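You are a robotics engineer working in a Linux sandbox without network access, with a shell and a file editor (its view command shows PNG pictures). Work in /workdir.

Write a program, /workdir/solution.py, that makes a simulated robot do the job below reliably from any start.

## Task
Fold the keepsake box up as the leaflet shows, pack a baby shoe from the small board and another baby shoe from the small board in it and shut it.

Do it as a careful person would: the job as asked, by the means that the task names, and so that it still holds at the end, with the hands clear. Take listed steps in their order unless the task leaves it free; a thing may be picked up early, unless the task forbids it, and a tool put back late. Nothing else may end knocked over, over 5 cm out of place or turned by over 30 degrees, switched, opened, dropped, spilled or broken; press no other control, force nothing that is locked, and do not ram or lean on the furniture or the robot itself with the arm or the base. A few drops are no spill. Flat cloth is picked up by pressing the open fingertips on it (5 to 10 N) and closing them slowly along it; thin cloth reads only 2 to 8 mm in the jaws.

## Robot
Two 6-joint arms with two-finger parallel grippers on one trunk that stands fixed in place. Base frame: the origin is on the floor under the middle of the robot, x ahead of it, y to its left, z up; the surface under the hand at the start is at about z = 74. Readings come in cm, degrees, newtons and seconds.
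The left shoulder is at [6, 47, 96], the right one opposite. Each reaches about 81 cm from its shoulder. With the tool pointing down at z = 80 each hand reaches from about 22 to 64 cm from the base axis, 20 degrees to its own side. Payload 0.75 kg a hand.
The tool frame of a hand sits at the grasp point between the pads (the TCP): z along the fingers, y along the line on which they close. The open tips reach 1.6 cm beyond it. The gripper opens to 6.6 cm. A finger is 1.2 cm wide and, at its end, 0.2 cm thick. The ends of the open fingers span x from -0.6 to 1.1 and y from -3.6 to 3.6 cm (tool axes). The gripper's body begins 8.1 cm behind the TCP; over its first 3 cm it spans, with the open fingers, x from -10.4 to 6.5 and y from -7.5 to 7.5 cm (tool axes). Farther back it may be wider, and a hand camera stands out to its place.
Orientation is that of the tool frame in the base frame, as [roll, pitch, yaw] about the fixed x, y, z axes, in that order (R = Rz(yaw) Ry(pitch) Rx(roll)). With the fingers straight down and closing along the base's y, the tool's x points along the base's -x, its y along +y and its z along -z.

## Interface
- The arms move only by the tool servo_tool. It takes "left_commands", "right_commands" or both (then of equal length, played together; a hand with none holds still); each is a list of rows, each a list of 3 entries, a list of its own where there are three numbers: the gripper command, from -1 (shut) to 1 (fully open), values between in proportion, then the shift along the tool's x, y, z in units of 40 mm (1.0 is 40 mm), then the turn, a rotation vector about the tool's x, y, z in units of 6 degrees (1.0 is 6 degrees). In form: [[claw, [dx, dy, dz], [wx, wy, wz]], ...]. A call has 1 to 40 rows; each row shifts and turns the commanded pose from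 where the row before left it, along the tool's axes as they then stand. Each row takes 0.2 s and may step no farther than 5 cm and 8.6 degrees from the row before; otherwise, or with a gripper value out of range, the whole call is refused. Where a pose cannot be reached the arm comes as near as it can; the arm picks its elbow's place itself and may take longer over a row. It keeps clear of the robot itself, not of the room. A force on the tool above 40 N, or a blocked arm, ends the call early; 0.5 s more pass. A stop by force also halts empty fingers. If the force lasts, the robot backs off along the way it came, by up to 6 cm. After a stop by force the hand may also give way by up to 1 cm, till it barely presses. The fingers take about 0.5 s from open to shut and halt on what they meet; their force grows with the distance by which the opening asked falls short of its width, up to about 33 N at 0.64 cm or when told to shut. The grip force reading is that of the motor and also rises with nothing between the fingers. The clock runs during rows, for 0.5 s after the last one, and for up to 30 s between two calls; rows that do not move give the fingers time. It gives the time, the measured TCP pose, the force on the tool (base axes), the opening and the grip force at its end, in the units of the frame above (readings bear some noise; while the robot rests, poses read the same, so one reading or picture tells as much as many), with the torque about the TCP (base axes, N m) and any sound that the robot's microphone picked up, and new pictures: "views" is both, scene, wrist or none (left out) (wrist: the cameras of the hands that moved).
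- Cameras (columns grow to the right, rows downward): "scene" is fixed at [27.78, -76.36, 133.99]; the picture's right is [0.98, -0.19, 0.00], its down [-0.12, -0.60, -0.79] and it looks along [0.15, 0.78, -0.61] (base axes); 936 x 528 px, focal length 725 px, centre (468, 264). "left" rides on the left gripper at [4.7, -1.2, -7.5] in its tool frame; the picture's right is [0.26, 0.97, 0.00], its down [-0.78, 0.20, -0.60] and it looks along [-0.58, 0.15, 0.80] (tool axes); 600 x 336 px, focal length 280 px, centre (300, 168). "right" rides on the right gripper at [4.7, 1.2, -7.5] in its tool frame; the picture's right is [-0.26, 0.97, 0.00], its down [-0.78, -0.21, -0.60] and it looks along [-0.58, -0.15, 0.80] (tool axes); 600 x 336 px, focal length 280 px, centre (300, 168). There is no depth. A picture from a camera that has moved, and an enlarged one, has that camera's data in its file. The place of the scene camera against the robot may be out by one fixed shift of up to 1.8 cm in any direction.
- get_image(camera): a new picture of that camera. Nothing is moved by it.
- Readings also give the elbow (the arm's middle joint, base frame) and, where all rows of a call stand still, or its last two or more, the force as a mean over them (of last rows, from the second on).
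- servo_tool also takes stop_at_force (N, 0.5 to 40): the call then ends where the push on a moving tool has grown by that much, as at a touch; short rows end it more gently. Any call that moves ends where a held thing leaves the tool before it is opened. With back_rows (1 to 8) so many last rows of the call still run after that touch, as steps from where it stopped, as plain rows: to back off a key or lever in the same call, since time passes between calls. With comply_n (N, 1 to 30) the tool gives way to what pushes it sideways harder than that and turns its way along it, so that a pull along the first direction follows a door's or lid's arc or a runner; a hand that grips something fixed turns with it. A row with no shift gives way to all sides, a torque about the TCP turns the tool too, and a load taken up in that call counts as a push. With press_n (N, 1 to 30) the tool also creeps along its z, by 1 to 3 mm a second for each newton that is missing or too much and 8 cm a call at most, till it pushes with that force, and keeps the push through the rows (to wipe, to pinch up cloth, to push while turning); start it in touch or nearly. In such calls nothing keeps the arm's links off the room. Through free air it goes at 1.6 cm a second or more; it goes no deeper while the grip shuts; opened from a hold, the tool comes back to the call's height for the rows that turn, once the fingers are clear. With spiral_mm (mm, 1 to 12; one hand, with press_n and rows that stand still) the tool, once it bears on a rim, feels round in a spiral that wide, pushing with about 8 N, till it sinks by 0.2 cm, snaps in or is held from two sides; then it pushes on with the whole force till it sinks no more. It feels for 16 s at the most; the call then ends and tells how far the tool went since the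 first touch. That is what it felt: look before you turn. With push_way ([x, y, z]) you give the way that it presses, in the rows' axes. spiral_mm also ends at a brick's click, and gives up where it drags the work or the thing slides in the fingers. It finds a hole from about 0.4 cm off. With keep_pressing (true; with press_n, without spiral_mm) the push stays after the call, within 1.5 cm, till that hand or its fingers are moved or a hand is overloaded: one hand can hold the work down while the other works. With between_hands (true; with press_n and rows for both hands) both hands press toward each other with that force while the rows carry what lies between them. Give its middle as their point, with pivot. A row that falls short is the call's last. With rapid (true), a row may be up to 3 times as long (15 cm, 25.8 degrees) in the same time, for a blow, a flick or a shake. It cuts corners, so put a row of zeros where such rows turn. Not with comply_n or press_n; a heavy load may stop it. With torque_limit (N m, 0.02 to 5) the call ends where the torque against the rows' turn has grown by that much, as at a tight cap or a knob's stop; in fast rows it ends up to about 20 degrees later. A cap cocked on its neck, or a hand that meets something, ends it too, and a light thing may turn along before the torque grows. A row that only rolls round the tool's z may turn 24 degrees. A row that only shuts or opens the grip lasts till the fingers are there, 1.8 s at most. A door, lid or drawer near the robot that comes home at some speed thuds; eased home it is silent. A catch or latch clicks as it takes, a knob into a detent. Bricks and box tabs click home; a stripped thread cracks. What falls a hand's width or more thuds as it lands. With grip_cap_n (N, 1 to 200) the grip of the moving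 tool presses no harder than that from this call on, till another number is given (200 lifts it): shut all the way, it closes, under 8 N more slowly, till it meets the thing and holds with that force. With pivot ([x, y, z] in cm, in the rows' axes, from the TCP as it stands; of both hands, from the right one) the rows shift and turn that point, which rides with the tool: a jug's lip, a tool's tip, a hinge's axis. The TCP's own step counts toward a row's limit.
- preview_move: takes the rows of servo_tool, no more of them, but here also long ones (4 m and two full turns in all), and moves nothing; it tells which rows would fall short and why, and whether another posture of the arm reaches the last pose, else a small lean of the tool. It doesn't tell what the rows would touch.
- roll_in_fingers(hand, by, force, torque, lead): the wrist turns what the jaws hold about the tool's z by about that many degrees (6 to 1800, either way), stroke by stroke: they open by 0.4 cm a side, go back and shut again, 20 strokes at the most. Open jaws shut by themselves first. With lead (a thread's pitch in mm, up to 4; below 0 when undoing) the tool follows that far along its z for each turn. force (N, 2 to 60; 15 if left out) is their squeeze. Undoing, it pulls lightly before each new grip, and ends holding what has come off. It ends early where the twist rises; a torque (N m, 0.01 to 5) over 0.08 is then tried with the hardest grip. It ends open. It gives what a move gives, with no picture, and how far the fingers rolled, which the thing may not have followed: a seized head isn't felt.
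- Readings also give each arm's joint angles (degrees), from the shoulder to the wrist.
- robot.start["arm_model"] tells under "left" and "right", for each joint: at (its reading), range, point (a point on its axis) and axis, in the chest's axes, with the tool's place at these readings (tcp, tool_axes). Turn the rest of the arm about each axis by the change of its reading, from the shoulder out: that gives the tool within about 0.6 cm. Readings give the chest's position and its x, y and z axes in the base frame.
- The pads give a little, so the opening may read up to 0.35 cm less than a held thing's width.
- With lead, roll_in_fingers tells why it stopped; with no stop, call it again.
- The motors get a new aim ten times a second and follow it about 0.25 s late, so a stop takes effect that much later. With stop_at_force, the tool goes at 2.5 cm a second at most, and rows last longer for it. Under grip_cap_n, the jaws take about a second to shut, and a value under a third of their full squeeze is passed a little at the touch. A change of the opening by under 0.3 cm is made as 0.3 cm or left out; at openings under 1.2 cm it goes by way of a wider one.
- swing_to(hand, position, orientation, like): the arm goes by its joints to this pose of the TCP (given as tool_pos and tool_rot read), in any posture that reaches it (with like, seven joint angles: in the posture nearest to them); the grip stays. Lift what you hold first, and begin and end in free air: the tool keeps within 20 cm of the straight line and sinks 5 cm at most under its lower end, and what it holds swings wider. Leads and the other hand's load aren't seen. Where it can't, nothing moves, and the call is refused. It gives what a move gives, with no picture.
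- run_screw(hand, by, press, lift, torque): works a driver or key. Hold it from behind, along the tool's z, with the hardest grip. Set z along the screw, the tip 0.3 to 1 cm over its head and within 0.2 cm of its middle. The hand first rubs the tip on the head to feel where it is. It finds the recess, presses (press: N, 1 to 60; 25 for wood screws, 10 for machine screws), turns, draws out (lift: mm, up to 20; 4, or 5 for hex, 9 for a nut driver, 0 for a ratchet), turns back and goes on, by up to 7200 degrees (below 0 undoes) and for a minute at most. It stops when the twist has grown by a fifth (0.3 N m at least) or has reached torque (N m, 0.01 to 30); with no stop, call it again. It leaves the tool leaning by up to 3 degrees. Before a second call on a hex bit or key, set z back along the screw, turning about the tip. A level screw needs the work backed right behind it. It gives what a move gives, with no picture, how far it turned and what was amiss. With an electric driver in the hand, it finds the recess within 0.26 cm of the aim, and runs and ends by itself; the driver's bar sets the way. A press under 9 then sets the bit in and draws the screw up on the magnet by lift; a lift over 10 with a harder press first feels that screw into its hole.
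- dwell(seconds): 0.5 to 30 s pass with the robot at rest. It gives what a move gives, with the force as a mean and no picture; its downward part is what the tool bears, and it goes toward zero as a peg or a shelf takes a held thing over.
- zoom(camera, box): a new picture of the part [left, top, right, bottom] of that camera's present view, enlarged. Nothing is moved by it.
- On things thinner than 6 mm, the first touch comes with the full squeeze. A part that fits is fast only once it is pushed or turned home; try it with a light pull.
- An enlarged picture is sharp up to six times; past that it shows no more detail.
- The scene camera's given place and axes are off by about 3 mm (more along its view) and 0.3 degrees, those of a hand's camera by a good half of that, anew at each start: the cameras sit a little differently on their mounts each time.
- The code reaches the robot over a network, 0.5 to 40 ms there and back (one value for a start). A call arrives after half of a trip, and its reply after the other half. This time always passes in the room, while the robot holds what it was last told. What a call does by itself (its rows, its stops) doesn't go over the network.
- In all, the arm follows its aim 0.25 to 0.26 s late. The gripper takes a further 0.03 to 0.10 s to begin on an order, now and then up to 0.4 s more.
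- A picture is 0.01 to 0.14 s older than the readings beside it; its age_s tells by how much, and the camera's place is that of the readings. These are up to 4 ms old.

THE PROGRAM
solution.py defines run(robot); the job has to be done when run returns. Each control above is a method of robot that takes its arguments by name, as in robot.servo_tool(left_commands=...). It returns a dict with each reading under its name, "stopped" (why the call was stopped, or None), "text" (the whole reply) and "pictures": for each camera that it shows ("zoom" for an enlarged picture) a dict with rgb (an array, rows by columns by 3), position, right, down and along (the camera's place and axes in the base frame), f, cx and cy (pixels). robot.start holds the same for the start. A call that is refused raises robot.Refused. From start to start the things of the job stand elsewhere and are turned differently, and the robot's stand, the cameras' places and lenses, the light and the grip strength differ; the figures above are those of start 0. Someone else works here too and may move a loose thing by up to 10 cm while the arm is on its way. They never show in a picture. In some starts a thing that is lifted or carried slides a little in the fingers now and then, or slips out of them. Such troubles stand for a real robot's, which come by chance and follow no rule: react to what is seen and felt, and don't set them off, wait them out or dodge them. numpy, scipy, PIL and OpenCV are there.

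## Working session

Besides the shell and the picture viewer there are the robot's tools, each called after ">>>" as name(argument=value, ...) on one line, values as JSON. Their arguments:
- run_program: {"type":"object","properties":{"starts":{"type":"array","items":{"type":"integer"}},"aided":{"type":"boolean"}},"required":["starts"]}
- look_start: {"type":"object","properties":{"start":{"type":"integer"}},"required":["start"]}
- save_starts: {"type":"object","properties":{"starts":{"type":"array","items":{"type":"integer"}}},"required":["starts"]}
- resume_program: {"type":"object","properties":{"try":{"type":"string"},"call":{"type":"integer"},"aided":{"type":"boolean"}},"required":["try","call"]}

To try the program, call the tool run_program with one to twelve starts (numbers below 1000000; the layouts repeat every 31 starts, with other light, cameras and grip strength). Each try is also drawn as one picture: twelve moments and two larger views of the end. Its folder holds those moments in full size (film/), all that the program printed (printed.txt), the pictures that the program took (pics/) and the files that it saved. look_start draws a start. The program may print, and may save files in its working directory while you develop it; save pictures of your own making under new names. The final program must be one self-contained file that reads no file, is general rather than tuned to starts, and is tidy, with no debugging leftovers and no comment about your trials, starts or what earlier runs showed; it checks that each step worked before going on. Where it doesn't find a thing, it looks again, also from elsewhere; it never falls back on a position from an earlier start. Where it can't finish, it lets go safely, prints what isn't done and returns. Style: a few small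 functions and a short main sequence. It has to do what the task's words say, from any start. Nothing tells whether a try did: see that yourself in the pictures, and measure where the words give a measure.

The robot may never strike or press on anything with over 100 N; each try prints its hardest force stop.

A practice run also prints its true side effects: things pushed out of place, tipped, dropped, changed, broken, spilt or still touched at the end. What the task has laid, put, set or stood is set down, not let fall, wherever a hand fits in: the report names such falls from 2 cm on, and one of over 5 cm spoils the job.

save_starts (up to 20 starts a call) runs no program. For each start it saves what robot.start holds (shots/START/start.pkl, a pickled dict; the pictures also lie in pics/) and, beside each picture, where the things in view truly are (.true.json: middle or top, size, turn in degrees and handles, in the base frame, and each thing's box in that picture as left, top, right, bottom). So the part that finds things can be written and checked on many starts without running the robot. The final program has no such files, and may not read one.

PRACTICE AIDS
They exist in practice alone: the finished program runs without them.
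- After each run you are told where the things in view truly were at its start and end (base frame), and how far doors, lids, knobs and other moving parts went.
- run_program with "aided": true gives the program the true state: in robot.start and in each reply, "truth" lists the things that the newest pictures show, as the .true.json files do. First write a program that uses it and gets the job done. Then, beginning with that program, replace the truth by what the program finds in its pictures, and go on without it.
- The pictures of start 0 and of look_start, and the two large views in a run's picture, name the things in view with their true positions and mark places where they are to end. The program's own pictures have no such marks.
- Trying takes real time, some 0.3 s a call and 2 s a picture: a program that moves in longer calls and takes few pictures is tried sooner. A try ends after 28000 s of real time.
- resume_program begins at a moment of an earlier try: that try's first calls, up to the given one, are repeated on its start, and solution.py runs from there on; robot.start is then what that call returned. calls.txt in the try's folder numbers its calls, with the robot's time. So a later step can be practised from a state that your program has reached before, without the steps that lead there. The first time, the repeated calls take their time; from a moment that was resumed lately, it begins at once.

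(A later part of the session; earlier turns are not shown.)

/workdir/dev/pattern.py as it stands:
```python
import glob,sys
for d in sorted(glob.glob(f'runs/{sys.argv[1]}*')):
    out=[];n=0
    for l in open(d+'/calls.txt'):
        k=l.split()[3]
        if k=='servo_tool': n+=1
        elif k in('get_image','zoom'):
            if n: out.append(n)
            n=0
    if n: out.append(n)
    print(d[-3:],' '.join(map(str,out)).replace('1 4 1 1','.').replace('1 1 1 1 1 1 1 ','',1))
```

```bash
cd /workdir; cat src/steps.py
```

```text
# ---------------------------------------------------------------- basic moves

def between(stages):
    """The moves that lead through a table of stages, whose last column counts them."""
    return [row[:-1] for a, b in zip(stages, stages[1:]) for row in np.linspace(a, b, b[-1] + 1)[1:]]


def hover(arm, G, width, height=8):
    """Queue a move to a place above the pose G."""
    return arm.swing(pose(height * UP) @ G, width)


def approach(rig, box, arm, target, width, height=8):
    """Hover over the pose that target() gives, and give that pose as it is after a last look."""
    hover(arm, target(), width, height).go()
    if all(each.free for each in rig.arms):
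        confirm(rig, box)
    return target()


def withdraw(arm, height=8):
    """Queue a move off the work, straight up."""
    arm.shift(apply(arm.pose(), TIP) - apply(arm.goal(), TIP), load=0)
    arm.free, arm.lead = True, np.zeros(3)
    return arm.shift(height * UP, step=1.5)


def let_go(rig):
    """Drop the moves that are queued; the hands that are at work ease off and open."""
    for arm in rig.arms:
        arm.reset()
    for arm in rig.arms:
        if not arm.free:
            with suppress(Failure):
                arm.shift(UP, width=max(arm.width, 3), rows=4).go()


def part_hands(rig):
    """Lift the hands, one at a time, away from the work, the trunk and each other."""
    let_go(rig)
    for arm in rig.arms:
        with suppress(Failure):
            rise = np.clip(TABLE + 21 - arm.pose()[2, 3], 0, 8)
            withdraw(arm, rise).shift([np.clip(32 - arm.pose()[0, 3], 0, 4), 4 * arm.sign, rise]).go()
        arm.reset()


def stand_back(rig, box, *names):
    """Take both hands off the work and look at it, if need be from several places."""
    for aside in (0, 5 * UP + 4 * X, 5 * UP - 4 * X, 0):
        try:
            for arm in rig.arms:
                park(arm if arm.free else withdraw(arm), box, aside)
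            rig.go()
            return look(rig, box, *names)
        except Failure as trouble:
            note('TROUBLE in stand_back', trouble)
            part_hands(rig)
            search(box, hand_views(rig), [box.place + [x, y, 0] for x in (-10, 0, 10) for y in (-10, 0, 10)])
    raise Failure('the box was not found again')


def press(arm, G, force):
    """Queue a gentle landing at the pose G that ends with the given push."""
    arm.free = False
    arm.to(pose(1.5 * UP) @ G, load=0, step=2).to(pose(.1 * UP) @ G, step=.5)
    return arm.stay(load=-force * UP, rows=3)


def touching(arm, p):
    """Pose of the shut fingertips at p, leaning toward the shoulder as far as the reach demands."""
    home = (arm.chain.points[1] - p) * [1, 1, 0]
    return tool(p, leaning(home, np.interp(np.linalg.norm(home), [46, 54, 64], [0, 20, 31]), home))


def hold(rig, box, arm, spot, lean=None, force=13):
    """Press the shut fingertips on a spot of the flat card; with a lean, they leave room for the other hand."""
    def target():
        B = box.frame()
        p, side = apply(B, [*spot, CARD]), arm.sign * B[:3, 1]
        return touching(arm, p) if lean is None else tool(p, leaning(side, lean, -side))
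    press(arm, approach(rig, box, arm, target, 0), force).go()


def at_front(box, p, lean, offset=0):
    """Pose of the left hand that reaches the point p from the front of the box."""
    outward = box.frame()[:3, 1]
    return tool(p, leaning(outward, lean, -outward), offset)


def hold_wall(rig, box, lean, force):
    """Press the left hand's fingertips on top of the doubled front wall."""
    G = approach(rig, box, rig.left, lambda: at_front(box, apply(box.frame(), [0, 7.4, 6]), lean), 0)
    press(rig.left, G, force).go()


def drag(rig, box, place):
    """Slide the flat box to a place under the fingertips of both hands."""
    halfway = placed(*(box.place + place) / 2)
    for arm, v in zip(rig.arms, (11, -19)):
        hold(rig, box, arm, (np.clip(36 - apply(halfway, v * Y)[0], -4, 4), v), force=15)
    spots = [apply(np.linalg.inv(box.frame()) @ arm.pose(), TIP) for arm in rig.arms]
    start, change = box.place, place - box.place
    count = int(max(np.linalg.norm(change[:2]) / 3, abs(change[2]) / 8)) + 1
    pulls = np.zeros((2, 3))
    for share in np.arange(1, count + 6) / count:
        box.place = start + min(share, 1) * change
        goals = apply(box.frame(), spots)
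        for arm, p, pull in zip(rig.arms, goals, pulls):
            arm.to(touching(arm, p), load=pull - 15 * UP, rows=4)
        rig.go()
        misses = (goals - [apply(arm.pose(), TIP) for arm in rig.arms]) * [1, 1, 0]
        note('drag', *misses, *[np.array(a.reading('ft_force')) for a in rig.arms], *pulls, truth(rig.last).get('place'))
        if share >= 1 and np.abs(misses).max() < .3:
            break
        pulls = np.clip(pulls + 3.5 * misses, -12, 12)


def carry(rig, box, place):
    """Take a side wall in the jaws of the hand that reaches it best, and slide the box to a place."""
    def strain(choice):
        arm, grip = choice
        ends = [placed(*end) @ grip for end in (box.place, place)]
        return max(q[1] + 100 * miss + 30 * max(0, 28 - G[0, 3]) for G in ends for q, miss in [arm.chain.solve(G)])

    ACT = ['near wall', 'far wall', 'near back ear', 'near front ear']
    walls = [crease(name)[0] for name in ('far wall', 'near wall') if box.angles[name] > 70]
    arm, grip = min(((arm, tool(wall + [0, arm.sign * 1.5, 3.4], leaning(arm.sign * Y, 24, -arm.sign * Y)))
                     for arm in rig.arms for wall in walls), key=strain)
    if strain((arm, grip)) > 52 and np.linalg.norm(place[:2] - box.place[:2]) > 8:
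        return carry(rig, box, (box.place + place) / 2)
    note('carry', arm.side, grip[0, 3], strain((arm, grip)), box.place, place)
    G = approach(rig, box, arm, lambda: box.frame() @ grip, 3.5, 6)
    arm.to(G, step=1.5).go()
    arm.free = False
    arm.to(G, width=0, rows=6)
    box.place = place
    arm.to(box.frame() @ grip, step=2, turn=3).stay(rows=2).go()
    arm.stay(width=3.5, rows=4).go()


def move_box(rig, box, place, slack=1):
    """Bring the box to the place (x, y, yaw) at which the next step is within reach."""
    for count in range(7):
        if np.all(np.abs(box.place - place) < np.array([.8, 1.2, 3.5]) * (slack + count / 6)):
            return
        (carry if box.angles['far wall'] > 70 else drag)(rig, box, np.array(place, float))
        stand_back(rig, box)
    raise Failure('the box does not slide into place')


def insist(rig, box, action, done, what, tries=8):
    """Repeat an action until the pictures show that it has worked."""
    for count in range(tries):
        try:
            action(count)
        except Failure as trouble:
            note('TROUBLE', trouble)
            let_go(rig)
        if done():
            return
    raise Failure(what)


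# ---------------------------------------------------------------- folding

# Stages of raising a panel: its angle; tilt, roll and yaw of the hand; push toward the crease; how far
# the fingertip is in from the edge and along it; and the number of moves.
WALK_UNDER = [(0, 4, 0, 11, 8, 0, 0, 0), (.6, 4, 0, 11, 8, 0, 0, 1), (1.15, 4, 24, 11, 8, 0, 0, 5),
              (1.15, 10, 24, -9, 8, 0, 0, 2), (1.15, 10, 4, -9, 8, 0, 0, 4), (1.15, 10, 4, 11, 8, 0, 0, 2),
              (1.15, 14, 24, 11, 8, 0, 0, 4), (2.6, 14, 24, 0, 8, 0, 0, 2)]
LIFT = [(21, 17, 18, 0, 6, 0, 0, 4), (35, 17, 18, 0, 5, 0, 0, 2)]
SWING_UP = LIFT + [(55, 15, 20, 0, 2, .4, 0, 2), (90, 3, 24, 0, 0, 1, 1.2, 3)]
FLAP_UP = LIFT + [(55, 19, 14, 0, 2, .4, 0, 2), (95, 22, 8, 0, 0, 1, 0, 3)]
CURL_UP = [(15, 22, 16, 0, 5, 0, 0, 3), (40, 38, 12, 0, 2, .5, 0, 4),
           (100, 25, 8, 0, 0, 1, -4, 7), (178, 25, 0, 0, 0, 1, -4.5, 8)]
NARROWING = {'flap': ([50, 110], [OPEN, 3]), 'inner': ([110, 165], [OPEN, 4])}     # angles, and the opening at each
FRONT = ('front', 'top', 'inner')
LOCKED = {'front': 90, 'top': 81, 'inner': 99, 'far wall': 90, 'near wall': 90,
          'far front ear': 90, 'near front ear': 90}


def springback(angle):
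    """The angle at which a crease comes to rest after it was bent to the given one."""
    return max(0, .66 * angle - 10)


def curled(angle):
    """How a bend of the inner wall's edge is shared among the three creases of the front."""
    front = np.interp(angle, [0, 40, 100, 116, 150, 180], [0, 25, 85, 91, 91, 84])
    inner = np.interp(angle, [0, 40, 100, 116], [0, 7, 7, 12])
    return dict(front=front, top=angle - front - inner, inner=inner)


class Fingertip:
    """The outer fingertip of an open hand at the edge of a panel; the hand rolls toward `lean`."""

    def __init__(self, box, name, lean, along):
        point, self.out, self.span = crease(name)
        self.box, self.name, self.lean = box, name, lean
        self.edge = point + self.span * self.out + along * lean - CARD / 2 * UP
        self.upright = frame(-UP, -lean)
        self.drop = 0       # how far the table is felt from where it is expected

    def shares(self, angle):
        return curled(angle) if self.name == 'inner' else {self.name: angle}

    def angle(self):
        return sum(self.box.angles[panel] for panel in self.shares(0))

    def opening(self):
        return np.interp(self.angle(), *NARROWING.get(self.name, ([0], [OPEN])))

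    def corner(self, T):
        """The fingertip's lowest corner at the TCP pose T."""
        return apply(T, TIP + self.opening() * self.upright.T @ self.out / 2) - abs(T[2, 0]) / 2 * UP

    def at(self, angle, tilt, roll, yaw, inset, aside=0):
        """Turn the model's panel to the angle, and give the TCP pose that goes with it."""
        box, out, lean = self.box, self.out, self.lean
        box.angles.update(self.shares(angle))
        p = apply(box.frame(self.name), self.edge - inset * out + aside * lean)
        R = rot(yaw * np.cross(lean, out)) @ rot(tilt * np.cross(UP, out)) @ rot(roll * np.cross(UP, lean))
        R = box.frame()[:3, :3] @ R @ self.upright
        return pose(p + (self.drop + max(0, angle - 90) / 400) * UP - self.corner(pose(0, R)), R)


def meet_edge(arm, tip, moves):
    """Bring the fingertip against a flat panel's edge, or under a raised one; gives the moves that remain."""
    start, out = tip.angle(), tip.box.frame()[:3, :3] @ tip.out
    if start >= 15:
        moves = [[*move[:4], 0, max(move[5], .8), move[6]] for move in moves if move[0] > max(5, start - 20)]
        G = tip.at(*moves[0][:4], -1.5, moves[0][6])
        hover(arm, G, tip.opening()).to(G, step=1.5).go()
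        return moves
    hover(arm, tip.at(0, 4, 0, 11, -1), OPEN)
    for _ in range(3):      # land afresh if the table is higher than expected
        press(arm, tip.at(0, 4, 0, 11, -1), 1.5).go(); log('down', arm, tip.box, [tip.name])
        expected, tip.drop = tip.drop, tip.corner(arm.pose())[2] - TABLE
        if tip.drop < expected + .3:
            break
    arm.to(tip.at(0, 4, 0, 11, 0), load=-2 * out - 2 * UP, step=.3).stay(load=-8 * out - 2 * UP, rows=3)
    arm.stay(load=-8 * out - 8 * UP, rows=4).go(); log('push', arm, tip.box, list(tip.shares(0)))
    return moves


def leave_edge(arm, tip, peak, tilt, roll, aside):
    """Go back with a bent panel until it has sprung to rest, and take the finger off it."""
    for angle in np.linspace(peak, springback(peak) - 10 - 30 * (tip.name == 'inner'), 7)[1:]:
        G = tip.at(angle, tilt, roll, 0, np.clip(angle / 60 - .7, 0, 1), aside)
        arm.to(G, load=0, width=tip.opening(), step=1.2)
    withdraw(arm).go()
    tip.box.angles.update({panel: springback(share) for panel, share in tip.shares(peak).items()})


def raise_panel(box, arm, name, lean, along, stages):
    """Walk one fingertip under the edge of a panel that lies on the table, and swing the panel up.

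    The corners of the fingertip lift the cut edge in turn by friction, while the hand rolls to and fro,
    until the finger is under the card.
    """
    tip, single, before, gone = Fingertip(box, name, lean, along), name != 'inner', dict(box.angles), 0
    walk = [(angle * 5.5 / tip.span / (1 if single else 1.63), *rest) for angle, *rest in WALK_UNDER]
    for angle, tilt, roll, yaw, push, inset, aside in meet_edge(arm, tip, between(walk + stages)):
        G = tip.at(angle, tilt, roll, yaw, inset + gone * min(1, push / 4), aside)
        out, normal = np.array([tip.out, UP]) @ box.frame(name)[:3, :3].T
        load = np.interp(angle, [0, 40, 135, 150], [0, 4, 4, 13 if single else 4]) * normal - push * out
        axes = [normal, out] if angle > 90 and single else [normal]
        arm.follow(G, axes, load=load, width=tip.opening(), step=.8, turn=3, rows=2).go()
        ahead = (push > 3) * (tip.corner(G) - tip.corner(arm.pose())) @ out * (not FAKE)
        gone = min(gone + .6 * ahead, 2.7)
        log(f'  walk {angle:.1f} {tilt:.0f} {roll:.0f} {yaw:.0f} ahead{ahead:.2f} g{gone:.2f} lead{arm.lead@normal:.2f}', arm, box, list(tip.shares(0)))
        bowed = not single and angle > walk[-1][0] + 1      # a bowed panel lets the finger run on under it
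        if (ahead > .65 or gone > 2.6) and not bowed:
            log(f'LOST {angle:.1f} {tilt:.0f} {roll:.0f} {yaw:.0f} ahead{ahead:.2f} g{gone:.2f}', arm, box, list(tip.shares(0)))
            box.angles.update(before)
            raise Failure(f'the finger slipped off the {name}')
        if single and np.isclose(angle, walk[-1][0]):      # the way gone so far is a slide of the box
            log(f'walked g{gone:.2f}', arm, box, [name])
            box.place[:2] -= (gone - .2) * (box.frame()[:3, :3] @ tip.out)[:2]
            gone = .2
    for _ in range(4 * single):     # a crease that is held sets further
        arm.follow(G, axes, rows=8).go()
    log(f'peak{angle:.0f} g{gone:.2f} lead{arm.lead@normal:.2f}', arm, box, list(tip.shares(0)))
    leave_edge(arm, tip, angle, tilt, roll, aside)


def fold_wall(rig, box, side):
    """Raise a side wall, and bend it so far over that it springs back to upright."""
    left, right = rig.arms
    name = f'{side} wall'
    arm, other, place, spot = {'far': (right, left, [35, -9, 0], (0, 1.5)),
                               'near': (left, right, [40.5, -8.2, -12], (1, -2))}[side]

    def action(count):
        move_box(rig, box, place)
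        hold(rig, box, other, spot, 30)
        confirm(rig, box)
        peak = 153 + 6 * (box.angles[name] > 60)
        raise_panel(box, arm, name, arm.sign * Y, 2, SWING_UP + [(peak, 6, 26, 0, 0, 1, 2, 7)])
        box.angles.update({ear: -18 for ear in EARS if ear.startswith(side)})

    def done():
        stand_back(rig, box, name)
        return box.angles[name] > 83

    insist(rig, box, action, done, f'the {name} is not up')


def turn_ear(box, arm, side, end, peak):
    """Take an ear in the jaws from above and turn it in about its crease."""
    s, e = (1 if side == 'far' else -1), (1 if end == 'front' else -1)
    name, wall = f'{side} {end} ear', f'{side} wall'
    start = max(0, box.angles[name])
    grip = tool([s * 11.3, e * 12.1, CARD / 2], frame(-s * X, s * e * Y))
    astride = box.frame(name, start) @ pose(-.9 * UP) @ grip
    hover(arm, astride, OPEN, 6).to(astride, step=1.5).go(); log('around', arm, box, [name, wall])
    arm.free = False
    arm.to(box.frame(name, start) @ grip, width=0, rows=8).stay(rows=2).go(); log('clamp', arm, box, [name, wall])
    box.angles[wall] = 90 if wall in box.locked else 92.5
    for angle in np.linspace(start, peak, 20)[1:]:
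        arm.to(box.frame(name, angle) @ grip, turn=8)
    arm.go()
    arm.rig.wait(7); log(f'peak{peak:.0f}', arm, box, [name, wall])
    for angle in np.linspace(peak, springback(peak), 10)[1:]:
        arm.to(box.frame(name, angle) @ grip, turn=8)
    arm.stay(width=4, rows=3).go(); log('open', arm, box, [name, wall])
    box.angles.update({name: springback(peak), wall: 90})
    withdraw(arm, 6).go()


def fold_ear(rig, box, side, end):
    """Turn an ear in while the other hand holds the box down."""
    left, right = rig.arms
    name = f'{side} {end} ear'
    arm, other, spot = {'near back ear': (right, left, (0, 12)), 'near front ear': (left, right, (0, -12)),
                        'far front ear': (right, left, (-2.4, 18.5)), 'far back ear': (right, left, (-1.5, 12))}[name]

    def action(count):
        move_box(rig, box, [38, -4.5, 0] if side == 'near' else [34.2, -16.6, 0])
        if 'front' in box.locked:
            hold_wall(rig, box, 40, 12)
        else:
            hold(rig, box, other, spot, 20 if side == 'near' else 28)
        confirm(rig, box)
        turn_ear(box, arm, side, end, 154)

    def done():
        stand_back(rig, box, name)
        return box.angles[name] > 76

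    insist(rig, box, action, done, f'the {name} is not folded in')


def roll_over(arm, box):
    """Turn the top of the front wall in over the ears, with one finger inside the box and one outside."""
    B = box.frame()
    outward = B[:3, 1]

    def jaws(front, top, inner, spot, backed, clear=0):
        box.angles.update(front=front, top=top, inner=inner)
        inside = apply(box.frame('inner'), [-4, spot, -clear])
        height = min(4, inside[2] - TABLE - np.interp(inner, [10, 60], [1, 0]))
        behind = apply(box.frame('front'), [-4, 8 + height, -.15])
        outside = backed * behind + (1 - backed) * (inside + 5.4 * outward - 3.6 * UP)
        across = unit(outside - inside)
        roll = np.interp(front + top + inner, [150, 230], [0, 10])
        R = rot(-roll * across) @ frame(np.cross(across, B[:3, 0]), -B[:3, 0])
        return dict(G=tool((outside + inside) / 2, R), width=np.linalg.norm(outside - inside))

    found = [box.angles[name] for name in FRONT]
    first = jaws(*found, 18.6, 0, 1.5)
    hover(arm, first['G'], first['width'], 5).to(**first, step=1.5).go(); log('over', arm, box, ALL)
    # Angles of the three creases, spot on the inner wall, share of the outer finger, push inward and down, moves.
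    stages = [(*found, 18.6, 0, 0, 0, 0), (70, 60, 5, 18.6, 0, 2, 1, 2), (80, 75, 8, 18.6, 0, 3, 2, 2),
              (82, 85, 10, 18.6, 1, 3, 4, 2), (90, 88, 10, 18.6, 1, 4, 5, 2), (90, 95, 40, 18.8, 1, 2, 5, 3),
              (90, 97, 60, 19.2, 1, 0, 6, 3)]
    for *where, inward, down in between(stages):
        arm.follow(**jaws(*where), load=-inward * outward - down * UP, step=.7, turn=3).go()
        log(f'roll{np.array(where)} lead{arm.lead}', arm, box, ALL)


def pinch(arm, box, G):
    """Shut the jaws on the doubled front wall, twisting them if the inner wall catches."""
    for twist in (0, 0, 4, -4, 0):
        arm.to(G @ pose(0, rot(twist * UP)), width=0, load=6 * box.frame()[:3, 1] + 3 * UP, rows=6).go(); log('pinch', arm, box, ALL); note(arm.reading('grasp_force'))
        if arm.reading('grip_width') < 1.15 and not twist:
            break


def pinch_home(rig, box):
    """Pinch the doubled front wall, and slide it down in a light grip until its tabs click into the floor."""
    arm = rig.left; ACT = ['front', 'top', 'inner', 'near front ear']
    G = tool(apply(box.frame(), [-4, 7.8, 1.1]), arm.goal()[:3, :3])
    pinch(arm, box, G)
    with suppress(Failure):
        for _ in range(6):      # the gripper may leave out so small a change; then it takes a new grip
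            arm.stay(load=0, rows=3).go(grip_cap_n=7); log('light', arm, box, ALL); note(arm.reading('grasp_force'))
            if arm.reading('grasp_force') < 12 or rig.clicks > 1:
                break
            arm.stay(width=2.5, rows=2).go(grip_cap_n=200); log('anew', arm, box, ALL)
            pinch(arm, box, G)
        for down in (6, 10, 14, 18):
            if rig.clicks > 1 or apply(arm.pose(), TIP)[2] < TABLE + .5:
                break
            arm.stay(load=-down * UP, rows=4).go(); log('down', arm, box, ALL); note(arm.reading('grasp_force'))
    arm.stay(width=4, load=0, rows=3).go(grip_cap_n=200); log('open', arm, box, ALL)
    withdraw(arm, 7).go()


def straddle(rig, box):
    """Bring the left hand's fingers down on both sides of the doubled front wall."""
    def target():
        B = box.frame()
        return tool(apply(B, [-4, 7.4, 1.5]), rot(-10 * B[:3, 1]) @ frame(-UP, -B[:3, 0]))
    rig.left.to(approach(rig, box, rig.left, target, 4), step=1.5).go(); log('astride', rig.left, box, ALL)
    rig.left.free = False


def fold_front(rig, box):
    """Raise the front wall, roll it over the ears and lock it."""
    left, right = rig.arms

    def steady(spot, lean):
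        hold(rig, box, right, spot, lean); log('hold', right, box, ALL)
        confirm(rig, box); log('hold', right, box, ALL)

    def curl(count):
        move_box(rig, box, [35, -8.5, 0])
        steady((2.4, -1.8), 20)
        raise_panel(box, left, 'inner', X, 1, CURL_UP); log('hold', right, box, ALL)

    def is_curled():
        stand_back(rig, box, 'front', 'top')
        return box.angles['front'] > 30 or FAKE

    def latch(count):
        steady((2.4, -.5), 26)
        roll_over(left, box)
        pinch_home(rig, box); log('hold', right, box, ALL)
        box.angles.update(LOCKED if rig.clicks or FAKE else dict(front=60, top=70, inner=30))

    def is_latched():
        stand_back(rig, box, *FRONT)
        return box.angles['front'] > 79

    def seat(count):
        if count % 2:
            straddle(rig, box)
            pinch_home(rig, box)
        else:
            hold_wall(rig, box, 30, 12 + 2 * count); log('seat', left, box, ALL)

    def has_clicked():
        stand_back(rig, box)
        return rig.clicks or FAKE

    rig.clicks = 0
    insist(rig, box, curl, is_curled, 'the front wall is not up')
    insist(rig, box, latch, is_latched, 'the front wall is not rolled over')
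    box.angles.update(LOCKED)
    box.locked.update(LOCKED)
    if rig.clicks < 2:
        insist(rig, box, seat, has_clicked, 'the tabs of the front wall have not clicked')


def fold_lid_edge(rig, box, name):
    """Raise a wing or the flap of the lid."""
    left, right = rig.arms
    wing = SWING_UP + [(160, 6, 26, 0, 0, 1, 1.5, 7)]
    place, lean, stages, least = {'far wing': ([33, 7, 0], -Y, wing, 86),
                                  'near wing': ([32.5, 5.4, 21], -Y, wing, 86),
                                  'flap': ([32, 6.5, 8], X, FLAP_UP, 42)}[name]

    def action(count):
        move_box(rig, box, place)
        hold(rig, box, left, (0, -18), 33, force=16)
        confirm(rig, box)
        raise_panel(box, right, name, lean, -.5, stages)

    def done():
        stand_back(rig, box, name)
        return box.angles[name] > least

    insist(rig, box, action, done, f'the {name} is not up')
    if name != 'flap':
        box.angles[name] = min(box.angles[name], 97)
        box.locked.add(name)


def fold_box(rig, box):
    """Fold the sides, the ears, the front and the edges of the lid, in the leaflet's order."""
    stand_back(rig, box)
    for side in ('far', 'near'):
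        fold_wall(rig, box, side)
    note('STAGE sides')
    for side, end in (('near', 'back'), ('near', 'front'), ('far', 'front'), ('far', 'back')):
        fold_ear(rig, box, side, end)
    note('STAGE ears')
    fold_front(rig, box)
    note('STAGE front')
    for name in ('far wing', 'near wing', 'flap'):
        fold_lid_edge(rig, box, name)
    note('STAGE edges')
    stand_back(rig, box, 'far back ear', 'near back ear')
    for side in ('far', 'near'):
        if box.angles[f'{side} back ear'] < 88.5:      # an ear that stands out would jam the back wall
            fold_ear(rig, box, side, 'back')
```

```bash
cd /workdir; cat src/core.py src/look.py; cat src/model.py
```

```text
from contextlib import suppress
from functools import lru_cache

import cv2
import numpy as np
from scipy.ndimage import map_coordinates
from scipy.spatial.transform import Rotation

X, Y, UP = np.eye(3)
TABLE = 74.0
OPEN = 6.6
TIP = np.array([0.3, 0, 1.6])                    # middle of the shut fingertips, tool frame
LAG = np.array([.25, .48, .41, .14, .1, .25])    # degrees by which friction holds each joint back
GIVE = np.array([.7, .2, .28, .7, .42, 2.])      # degrees by which each joint yields per N m
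JOINTS = [0, 1, 3, 4, 5, 6]


class Failure(Exception):
    """A step of the job could not be completed."""


# ---------------------------------------------------------------- geometry

def unit(v):
    return np.asarray(v, float) / np.linalg.norm(v)


def rot(v):
    """Rotation matrix of a rotation vector in degrees."""
    return cv2.Rodrigues(np.radians(np.asarray(v, float)))[0]


def rotvec(R):
    return Rotation.from_matrix(R).as_rotvec(degrees=True)


def pose(p, R=np.eye(3)):
    T = np.eye(4)
    T[:3, :3], T[:3, 3] = R, p
    return T


def about(point, v):
    """Turn by the rotation vector v about an axis through point."""
    R = rot(v)
    return pose(point - R @ point, R)


def apply(T, p):
    return np.asarray(p, float) @ T[:3, :3].T + T[:3, 3]


def frame(z, x):
    """Tool orientation with the fingers along z and the hand camera on the side x."""
    z = unit(z)
    x = unit(x - z * np.dot(x, z))
    return np.column_stack([x, np.cross(z, x), z])


def leaning(toward, degrees, camera):
    """Fingers down, the wrist leaning toward a level direction."""
    return rot(degrees * np.cross(UP, unit(toward))) @ frame(-UP, camera)


def tool(p, R, offset=0):
    """TCP pose that puts the fingertips, or a point offset from them, at p."""
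    return pose(np.asarray(p, float) - R @ (TIP + offset), R)


def blend(A, B, s):
    turn = rotvec(A[:3, :3].T @ B[:3, :3])
    return pose(A[:3, 3] + s * (B[:3, 3] - A[:3, 3]), A[:3, :3] @ rot(s * turn))


def gap(A, B):
    """Distance and angle between two poses."""
    return np.linalg.norm(B[:3, 3] - A[:3, 3]), np.linalg.norm(rotvec(A[:3, :3].T @ B[:3, :3]))


# ---------------------------------------------------------------- arms

class Chain:
    """Kinematics of one arm."""

    def __init__(self, start, side):
        model, chest = start['arm_model'][side], np.array(start['chest position'])
        self.at = np.array(model['at'])[JOINTS]
        self.limits = np.array(model['range'])[JOINTS].T
        self.points = np.array(model['point'])[JOINTS] + chest
        self.axes = np.array([unit(model['axis'][i]) for i in JOINTS])
        axes = Rotation.from_matrix(np.transpose(model['tool_axes'])).as_matrix()
        self.home = pose(model['tcp'] + chest, axes)

    def jacobian(self, q):
        T, points, axes = np.eye(4), [], []
        for point, axis, angle in zip(self.points, self.axes, q - self.at):
            points.append(apply(T, point))
            axes.append(T[:3, :3] @ axis)
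            T = T @ about(point, axis * angle)
        T = T @ self.home
        return T, np.vstack([np.cross(axes, T[:3, 3] - points).T, np.transpose(axes)])

    def forward(self, q):
        return self.jacobian(q)[0]

    def inverse(self, G, q):
        """Joint angles near q for the pose G, and the miss that remains."""
        for _ in range(40):
            T, J = self.jacobian(q)
            error = np.r_[G[:3, 3] - T[:3, 3], 20 * cv2.Rodrigues(G[:3, :3] @ T[:3, :3].T)[0].ravel()]
            if np.abs(error).max() < 2e-3:
                break
            J[3:] *= 20
            step = np.degrees(np.linalg.solve(J.T @ J + .3 * np.eye(6), J.T @ error))
            q = np.clip(q + step * min(1, 25 / np.abs(step).max()), *self.limits)
        return q, np.abs(error).max()

    def solve(self, G):
        """Joint angles for the pose G with the elbow up and the wrist bent down."""
        out = G[:3, 3] - 20 * G[:3, 2] - self.points[1]
        waist = self.axes[0][2] * np.degrees(np.arctan2(out[1], out[0]))
        spin = rotvec(frame(G[:3, 2], -out * [1, 1, 0] - 30 * UP).T @ G[:3, :3])[2]
        tries = [self.inverse(G, np.array([waist, 25, 80, 0, 60, np.clip(s * spin, -170, 170)])) for s in (1, -1)]
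        return min(tries, key=lambda t: (t[1] > .05, t[0][4] < 0, abs(t[0][3])))


class Arm:
    """Queues the rows of one arm, with allowance for its joint offsets, friction and give."""

    def __init__(self, rig, side):
        self.rig, self.side = rig, side
        self.sign = 1 if side == 'left' else -1
        self.chain = Chain(rig.start, side)
        self.offsets, self.mount = np.zeros((2, 6))
        self.gains = np.ones(3)     # of the camera's red, green and blue
        self.width = self.reading('grip_width')
        self.free = True
        self.reset()

    def reset(self):
        self.way, self.bend, self.load, self.lead = np.zeros(6), np.zeros(6), np.zeros(3), np.zeros(3)
        self.aim, self.wanted, self.rows = self.joints(), None, []

    def reading(self, name):
        return self.rig.last[f'{self.side}_{name}']

    def joints(self):
        """Joint readings, refined by the finer reading of the TCP."""
        q = np.array(self.reading('joint angles'))[JOINTS]
        T, J = self.chain.jacobian(q)
        J, error = J[:3], self.reading('tool_pos') - T[:3, 3]
        return q + np.degrees(J.T @ np.linalg.solve(J @ J.T + 10 * np.eye(3), error))

    def pose(self):
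        return self.chain.forward(self.joints() + self.offsets)

    def goal(self):
        return self.chain.forward(self.aim + self.offsets)

    def command(self):
        lag = LAG + [0, .008 * self.aim[1], 0, 0, 0, 0]
        return self.chain.forward(self.aim + self.bend + lag * self.way)

    def row(self, q, load, width):
        T, J = self.chain.jacobian(q)
        bend = GIVE * (J.T @ np.r_[load, np.cross(T[:3, :3] @ TIP, load)]) / 100
        before, q = self.command(), q - self.offsets
        self.way = np.clip(self.way + (q + bend - self.aim - self.bend) / .06, -1, 1)
        self.aim, self.bend, self.load, self.width = q, bend, load, width
        after = self.command()
        count = int(np.max(np.divide(gap(before, after), [4.8, 8.4]))) + 1
        for i in range(count):
            D = np.linalg.inv(blend(before, after, i / count)) @ blend(before, after, (i + 1) / count)
            self.rows.append([min(1., 2 * width / OPEN - 1), (D[:3, 3] / 4).tolist(), (rotvec(D[:3, :3]) / 6).tolist()])

    def to(self, G, load=None, width=None, step=2.5, turn=5, rows=1):
        """Queue a straight move; load is the force that the fingertips exert at its end."""
        A, load0, width0 = self.goal(), self.load, self.width
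        load = load0 if load is None else load * np.ones(3)
        width = width0 if width is None else width
        distance, angle = gap(A, G)
        count = max(rows, int(max(distance / step, angle / turn, np.linalg.norm(load - load0) / 4)) + 1)
        for s in np.arange(1, count + 1) / count:
            q, miss = self.chain.inverse(blend(A, G, s), self.aim + self.offsets)
            if miss > .5:
                raise Failure(f'the {self.side} hand cannot reach {np.round(G[:3, 3])}')
            self.row(q, load0 + s * (load - load0), width0 + s * (width - width0))
        return self

    def shift(self, by, **how):
        return self.to(pose(by) @ self.goal(), **how)

    def stay(self, **how):
        return self.to(self.goal(), **how)

    def swing(self, G, width=None):
        """Queue a move by the joints through free air."""
        q0, (q1, miss) = self.aim + self.offsets, self.chain.solve(G)
        if miss > .5:
            raise Failure(f'the {self.side} hand cannot reach {np.round(G[:3, 3])}')
        path = np.linspace(q0, q1, 21)
        poses = [self.chain.forward(q) for q in path]
        steps = np.array([gap(a, b) for a, b in zip(poses, poses[1:])]) / [3.2, 6]
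        cost = np.r_[0, np.cumsum(np.maximum(steps.max(1), np.abs(q1 - q0).max() / 160 + 1e-6))]
        for c in np.linspace(0, cost[-1], int(cost[-1]) + 2)[1:]:
            s = np.interp(c, cost, np.linspace(0, 1, 21))
            self.row(q0 + s * (q1 - q0), np.zeros(3), self.width if width is None else width)
        return self

    def follow(self, G, axes=np.eye(3), **how):
        """Queue a move to G against a load; what is missing along the given axes is made up in the next moves."""
        self.free, self.wanted = False, (G, axes)
        return self.to(pose(self.lead) @ G, **how)

    def settle(self):
        """Take note of where the last move has ended."""
        if self.wanted:
            (G, axes), self.wanted = self.wanted, None
            miss = apply(G, TIP) - apply(self.pose(), TIP)
            self.lead = np.clip((self.lead + .7 * miss) @ np.transpose(axes), -1.2, 1.2) @ axes
        elif self.free and not self.load.any():
            self.aim = self.joints()

    def go(self, **options):
        return self.rig.go(**options)


class Rig:
    """Both arms and the cameras."""

    def __init__(self, robot):
        self.robot = robot
        self.start = self.last = robot.start
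        self.clicks = 0
        self.left, self.right = self.arms = Arm(self, 'left'), Arm(self, 'right')

    def go(self, **options):
        """Play the queued rows of both arms together; False if they ended because a held thing left the jaws."""
        moving = [arm for arm in self.arms if arm.rows]
        count = max(len(arm.rows) for arm in moving)
        rows = {}
        for arm in moving:
            still = [arm.rows[-1][0], [0, 0, 0], [0, 0, 0]]
            rows[f'{arm.side}_commands'], arm.rows = arm.rows + [still] * (count - len(arm.rows)), []
        for i in range(0, count, 40):
            self.heed(self.robot.servo_tool(**{key: r[i:i + 40] for key, r in rows.items()}, **options))
            trouble = self.last['stopped'] or 'would meet' in self.last['text'] and 'an arm was in the way'
            if trouble:
                for arm in moving:
                    arm.reset()
                if 'left the tool' in trouble:
                    return False
                raise Failure(f'a move was stopped: {trouble}')
        for arm in moving:
            arm.settle()
        return True

    def heed(self, reply):
        self.last = reply
        self.clicks += reply['text'].count('click')

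    def wait(self, seconds):
        self.heed(self.robot.dwell(seconds=seconds))

    def picture(self, camera):
        return self.robot.get_image(camera=camera)['pictures'][camera]


# ---------------------------------------------------------------- finding the box

# Poses from which the hands look at the flat blank to calibrate the arms: x, y of the left and of the right
# hand, height over the table, the side of the left camera in degrees from x, and the lean away from it.
SURVEY = [(36, 16, -26, 21, 90, 0), (44, 11, -20, 11, 60, -15), (28, 10, -19, 12, 150, -5),
          (35, 10, -19, 22, 195, 12), (39, 9, -19, 14, 245, -5)]


def hand_views(rig):
    """Pictures from the hands that are not at work."""
    rig.wait(.5)
    return [View(rig.picture(arm.side), arm) for arm in rig.arms if arm.free and not arm.load.any()]


def spot_box(view):
    """The flat blank as the scene camera sees it, or None."""
    rows, columns = np.nonzero(view.card)
    points = view.on_level(np.column_stack([columns, rows]), TABLE)
    points = points[(np.abs(points[:, 0] - 40) < 25) & (np.abs(points[:, 1] + 5) < 45)]
    if len(points) < 1500:
        return None
    box, middle = Box([0, 0, 0]), np.median(points, 0)
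    search(box, [view], [[*(middle + rot(yaw * UP) @ (5 * Y))[:2], yaw] for yaw in range(-60, 61, 30)])
    return box


def survey(rig):
    """Look at the flat blank from all round with both hands."""
    views = []
    for x, *across, height, azimuth, lean in SURVEY:
        for arm, y in zip(rig.arms, across):
            side = rot(arm.sign * azimuth * UP) @ X
            arm.swing(tool([x, y, TABLE + height], leaning(-side, lean, side)), OPEN)
        rig.go()
        views += hand_views(rig)
    return views


def find_box(rig):
    """Find the flat blank, and calibrate the arms on it."""
    view = View(rig.start['pictures']['scene'])
    for _ in range(4):
        box, views = spot_box(view), survey(rig)
        for arm in rig.arms:
            balance(arm, [view for view in views if view.arm is arm])
        box = box or spot_box(views[0]) or spot_box(views[1])
        if box:
            misses = calibrate(box, views)
            for arm in rig.arms:
                arm.reset()
            note('calibrated', len(misses), np.mean(np.abs(misses) < 2), box.place, *[arm.offsets for arm in rig.arms])
            if len(misses) > 400 and np.mean(np.abs(misses) < 2) > .8:
                return box
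        view = View(rig.picture('scene'))
    raise Failure('the flat box was not found')


def park(arm, box, aside=0):
    """Queue a move to the arm's own side, from where its camera overlooks the box."""
    x, y, _ = box.place
    y = np.clip(y + 24, 14, 30) if arm.side == 'left' else np.clip(y - 33, -40, -26)
    return arm.swing(tool([np.clip(x - 4, 29, 42), y, TABLE + 21] + aside * np.ones(3), frame(-UP, arm.sign * Y)), OPEN)


def look(rig, box, *names):
    """Measure where the box stands and how far its creases are folded; the named ones have just been worked on."""
    views = hand_views(rig)
    search(box, views, [box.place])
    for _ in range(2):
        for name in names:
            sweep(box, views, name)
        search(box, views, [box.place])
        raised = [name for name, angle in box.angles.items() if name not in box.locked
                  and (angle < 30 < box.angles[PANELS[name][0]] if name in EARS else angle > 3)]
        edges = fit(box, views, raised)
        if not names:
            break
    EDGES[:] = views, edges
    if sum(len(points) for found in edges for _, points, _, _ in found) < 60:
        raise Failure('the box is not to be seen')


def confirm(rig, box):
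    """Look at the box, which should be where it was last seen."""
    before = box.frame()
    look(rig, box)
    distance, angle = gap(before, box.frame())
    if distance > 2 or angle > 8:
        raise Failure('the box has been moved')
# ---------------------------------------------------------------- the box
# Flat blank, base in the middle: x leads to the far side wall, y to the front wall.

CARD = 0.3


def mirrored(half):
    return half + [(-x, y) for x, y in half[::-1]]


def blank_panels():
    """Each panel's parent, a point of its crease, the way out from the crease, and its outline."""
    panels = {
        'base': (None, None, None, mirrored([(8.15, 8.15), (8.15, -8.15)])),
        'front': ('base', (0, 8.15), Y, mirrored([(8.28, 13.66), (8.28, 8.15)])),
        'top': ('front', (0, 13.66), Y, mirrored([(7.9, 14.34), (7.9, 13.66)])),
        'inner': ('top', (0, 14.34), Y, mirrored([(7.57, 19.78), (7.9, 14.34)])),
        'back': ('base', (0, -8.15), -Y, mirrored([(8.28, -8.15), (8.28, -13.66)])),
        'lid': ('back', (0, -13.66), -Y, mirrored([(7.8, -13.66), (7.8, -28.97)])),
        'flap': ('lid', (0, -28.97), -Y, mirrored([(7.4, -28.97), (6.1, -33.5)])),
    }
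    wing = [(7.8, -14.2), (9, -14.4), (10.3, -15.7), (11.5, -17.3), (12.45, -19.2), (12.45, -26.3), (7.8, -28.1)]
    ear = [(8.48, 7.8), (8.48, 13.75), (12.4, 13.75), (13.45, 11.9), (13.45, 7.8)]
    for side, s in (('far', 1), ('near', -1)):
        wall = [(8.15, 7.8), (13.65, 7.8), (13.65, -7.8), (8.15, -7.8)]
        panels[f'{side} wall'] = ('base', (s * 8.15, 0), s * X, [(s * x, y) for x, y in wall])
        panels[f'{side} wing'] = ('lid', (s * 7.8, -22.75), s * X, [(s * x, y) for x, y in wing])
        for end, e in (('front', 1), ('back', -1)):
            outline = [(s * x, e * y) for x, y in ear]
            panels[f'{side} {end} ear'] = (f'{side} wall', (s * 11, e * 7.8), e * Y, outline)
    return panels


def rim(outline):
    """Points along the longer sides of an outline, and the way out at each."""
    points, outward = [], []
    for a, b in zip(outline, np.roll(outline, -1, 0)):
        length, out = np.linalg.norm(b - a), unit(np.cross(b - a, UP))
        for s in np.linspace(.4, length - .4, int(length / .6) * (length > 1.5)):
            points.append(a + (b - a) * s / length)
            outward.append(out * np.sign(out @ (a - outline.mean(0))))
    return np.array(points), np.array(outward)


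PANELS = blank_panels()
EARS = [name for name in PANELS if name.endswith(' ear')]
OUTLINES = {name: np.insert(np.array(panel[3], float), 2, 0, axis=1) for name, panel in PANELS.items()}
RIMS = {name: rim(outline) for name, outline in OUTLINES.items()}


def placed(x, y, yaw):
    return pose([x, y, TABLE], rot(yaw * UP))


def crease(name):
    """A point of a panel's crease, the way out from it and the panel's length, in the flat blank."""
    _, point, out, outline = PANELS[name]
    return np.array([*point, CARD / 2]), out, np.max((np.array(outline) - point) @ out[:2])


@lru_cache(500)
def hinge(name, angle):
    point, out, _ = crease(name)
    return about(point, angle * np.cross(out, UP))


class Box:
    """Where the box stands (x, y, yaw) and how far each crease is folded."""

    def __init__(self, place):
        self.place = np.array(place, float)
        self.angles = {name: 0. for name in PANELS if name != 'base'}
        self.locked = set()

    def frame(self, name='base', angle=None):
        """Takes points of a panel from the flat blank to the robot's frame."""
        if name == 'base':
            return placed(*self.place)
        return self.frame(PANELS[name][0]) @ hinge(name, self.angles[name] if angle is None else angle)

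    def frames(self):
        frames = {'base': self.frame()}
        for name, angle in self.angles.items():
            frames[name] = frames[PANELS[name][0]] @ hinge(name, angle)
        return frames
```

```bash
cd /workdir; ls runs/103_start140 runs/103_start140/film; cat runs/103_start140/printed.txt; ls runs/103_start140/pics | tail -80 | tr '\n' ' '; python3 dev/pattern.py 103 | grep -A3 140 | cut -c1-3000; cat dev/sheet.py
```

```text
runs/103_start140:
calls.txt
film
film.png
pics
printed.txt
solution.py

runs/103_start140/film:
00_0s.png
01_40s.png
02_96s.png
03_135s.png
04_208s.png
05_333s.png
06_477s.png
07_744s.png
08_873s.png
09_1026s.png
10_1271s.png
11_1478s.png
Not done: shut the box (the lid is not over the box).
744_right.json 744_right.png 753_right.json 753_right.png 766_left.json 766_left.png 767_right.json 767_right.png 770_left.json 770_left.png 771_right.json 771_right.png 774_right.json 774_right.png 788_left.json 788_left.png 789_right.json 789_right.png 792_left.json 792_left.png 793_right.json 793_right.png 796_right.json 796_right.png 809_left.json 809_left.png 810_right.json 810_right.png 813_left.json 813_left.png 814_right.json 814_right.png 817_right.json 817_right.png 831_left.json 831_left.png 832_right.json 832_right.png 835_left.json 835_left.png 836_right.json 836_right.png 839_left.json 839_left.png 840_right.json 840_right.png 843_left.json 843_left.png 844_right.json 844_right.png 847_right.json 847_right.png 856_left.json 856_left.png 857_right.json 857_right.png 861_left.json 861_left.png 862_right.json 862_right.png 865_left.json 865_left.png 866_right.json 866_right.png 869_right.json 869_right.png 878_left.json 878_left.png 879_right.json 879_right.png 882_left.json 882_left.png 883_right.json 883_right.png 886_left.json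 886_left.png 887_right.json 887_right.png 890_right.json 890_right.png 140 8 1 10 1 1 47 . 47 . 7 1 1 7 . 7 . 7 . 47 1 1 23 1 4 . 47 1 5 1 1 47 . 40 1 1 1 1 6 6 1 1 1 6 6 1 1 1 4 . 6 11 1 1 11 1 1 11 1 1 11 1 1 1 1 7 1 1 1 7 1 1 1 9
141 8 1 6 1 6 1 5 1 1 47 . 47 . 7 1 1 7 . 7 1 1 6 . 47 1 1 22 1 4 . 47 1 5 1 1 47 . 40 1 1 1 1 6 6 1 1 1 6 6 1 1 1 4 . 6 12 14 5
142 13 1 1 47 . 47 . 7 1 1 7 . 7 1 1 6 . 47 1 1 22 1 4 . 47 1 5 1 1 47 . 40 1 1 1 1 6 6 1 1 1 6 6 1 1 1 4 . 6 12 14 5
143 12 1 10 1 1 47 . 12 . 47 . 7 1 1 7 . 7 1 1 6 . 47 1 1 23 1 4 . 47 1 5 1 1 47 . 40 1 1 1 1 6 6 1 1 1 6 6 1 1 1 4 . 6 12 14 5
import glob,cv2,numpy as np,os,sys
d,lo,hi,out=sys.argv[1],int(sys.argv[2]),int(sys.argv[3]),sys.argv[4]; ims=[]
for f in sorted(glob.glob(f'/workdir/runs/{d}/pics/*.png')):
    n=int(os.path.basename(f).split('_')[0])
    if lo<=n<=hi:
        im=cv2.resize(cv2.imread(f),(320,180),interpolation=cv2.INTER_AREA); cv2.putText(im,os.path.basename(f)[:-4],(4,16),0,.55,(0,255,255),2); ims.append(im)
ims=ims[:45]
while len(ims)%5: ims.append(ims[0]*0)
cv2.imwrite(f'/workdir/tmp/{out}.png',np.vstack([np.hstack(ims[i:i+5]) for i in range(0,len(ims),5)]))
```

```bash
cd /workdir; python3 dev/sheet.py 103_start140 720 820 a; sed -n '735,815p' runs/103_start140/calls.txt | cut -c1-200
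```

```text
735 1291.5 s get_image
736 1294.2 s servo_tool
737 1295.2 s dwell
738 1295.3 s get_image
739 1300.6 s servo_tool
740 1302.0 s servo_tool
741 1303.1 s servo_tool
742 1304.7 s servo_tool
743 1305.8 s servo_tool
744 1307.0 s servo_tool
745 1308.1 s servo_tool
746 1309.3 s servo_tool
747 1310.6 s servo_tool
748 1311.9 s servo_tool
749 1320.1 s servo_tool
750 1321.2 s dwell
751 1321.2 s get_image
752 1321.2 s get_image
753 1328.4 s servo_tool
754 1329.5 s dwell
755 1329.5 s get_image
756 1329.5 s get_image
757 1332.2 s servo_tool
758 1333.3 s dwell
759 1333.3 s get_image
760 1338.8 s servo_tool
761 1340.1 s servo_tool
762 1341.2 s servo_tool
763 1342.9 s servo_tool
764 1344.1 s servo_tool
765 1345.4 s servo_tool
766 1346.6 s servo_tool
767 1347.7 s servo_tool
768 1349.0 s servo_tool
769 1350.5 s servo_tool
770 1358.5 s servo_tool
771 1359.5 s dwell
772 1359.5 s get_image
773 1359.6 s get_image
774 1366.8 s servo_tool
775 1367.8 s dwell
776 1367.8 s get_image
777 1367.8 s get_image
778 1374.6 s servo_tool
779 1375.6 s dwell
780 1375.6 s get_image
781 1375.7 s get_image
782 1382.6 s servo_tool
783 1383.6 s dwell
784 1383.6 s get_image
785 1383.7 s get_image
786 1386.4 s servo_tool
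787 1387.4 s dwell
788 1387.4 s get_image
789 1392.9 s servo_tool
790 1394.2 s servo_tool
791 1395.4 s servo_tool
792 1396.7 s servo_tool
793 1398.1 s servo_tool
794 1401.4 s servo_tool
795 1403.3 s servo_tool
796 1404.3 s dwell
797 1404.3 s get_image
798 1404.4 s get_image
799 1411.3 s servo_tool
800 1412.4 s dwell
801 1412.4 s get_image
802 1412.4 s get_image
803 1419.4 s servo_tool
804 1420.4 s dwell
805 1420.5 s get_image
806 1420.5 s get_image
807 1423.2 s servo_tool
808 1424.2 s dwell
809 1424.2 s get_image
810 1429.7 s servo_tool
811 1431.0 s servo_tool
812 1432.1 s servo_tool
813 1433.5 s servo_tool
814 1434.8 s servo_tool
815 1437.8 s servo_tool
```

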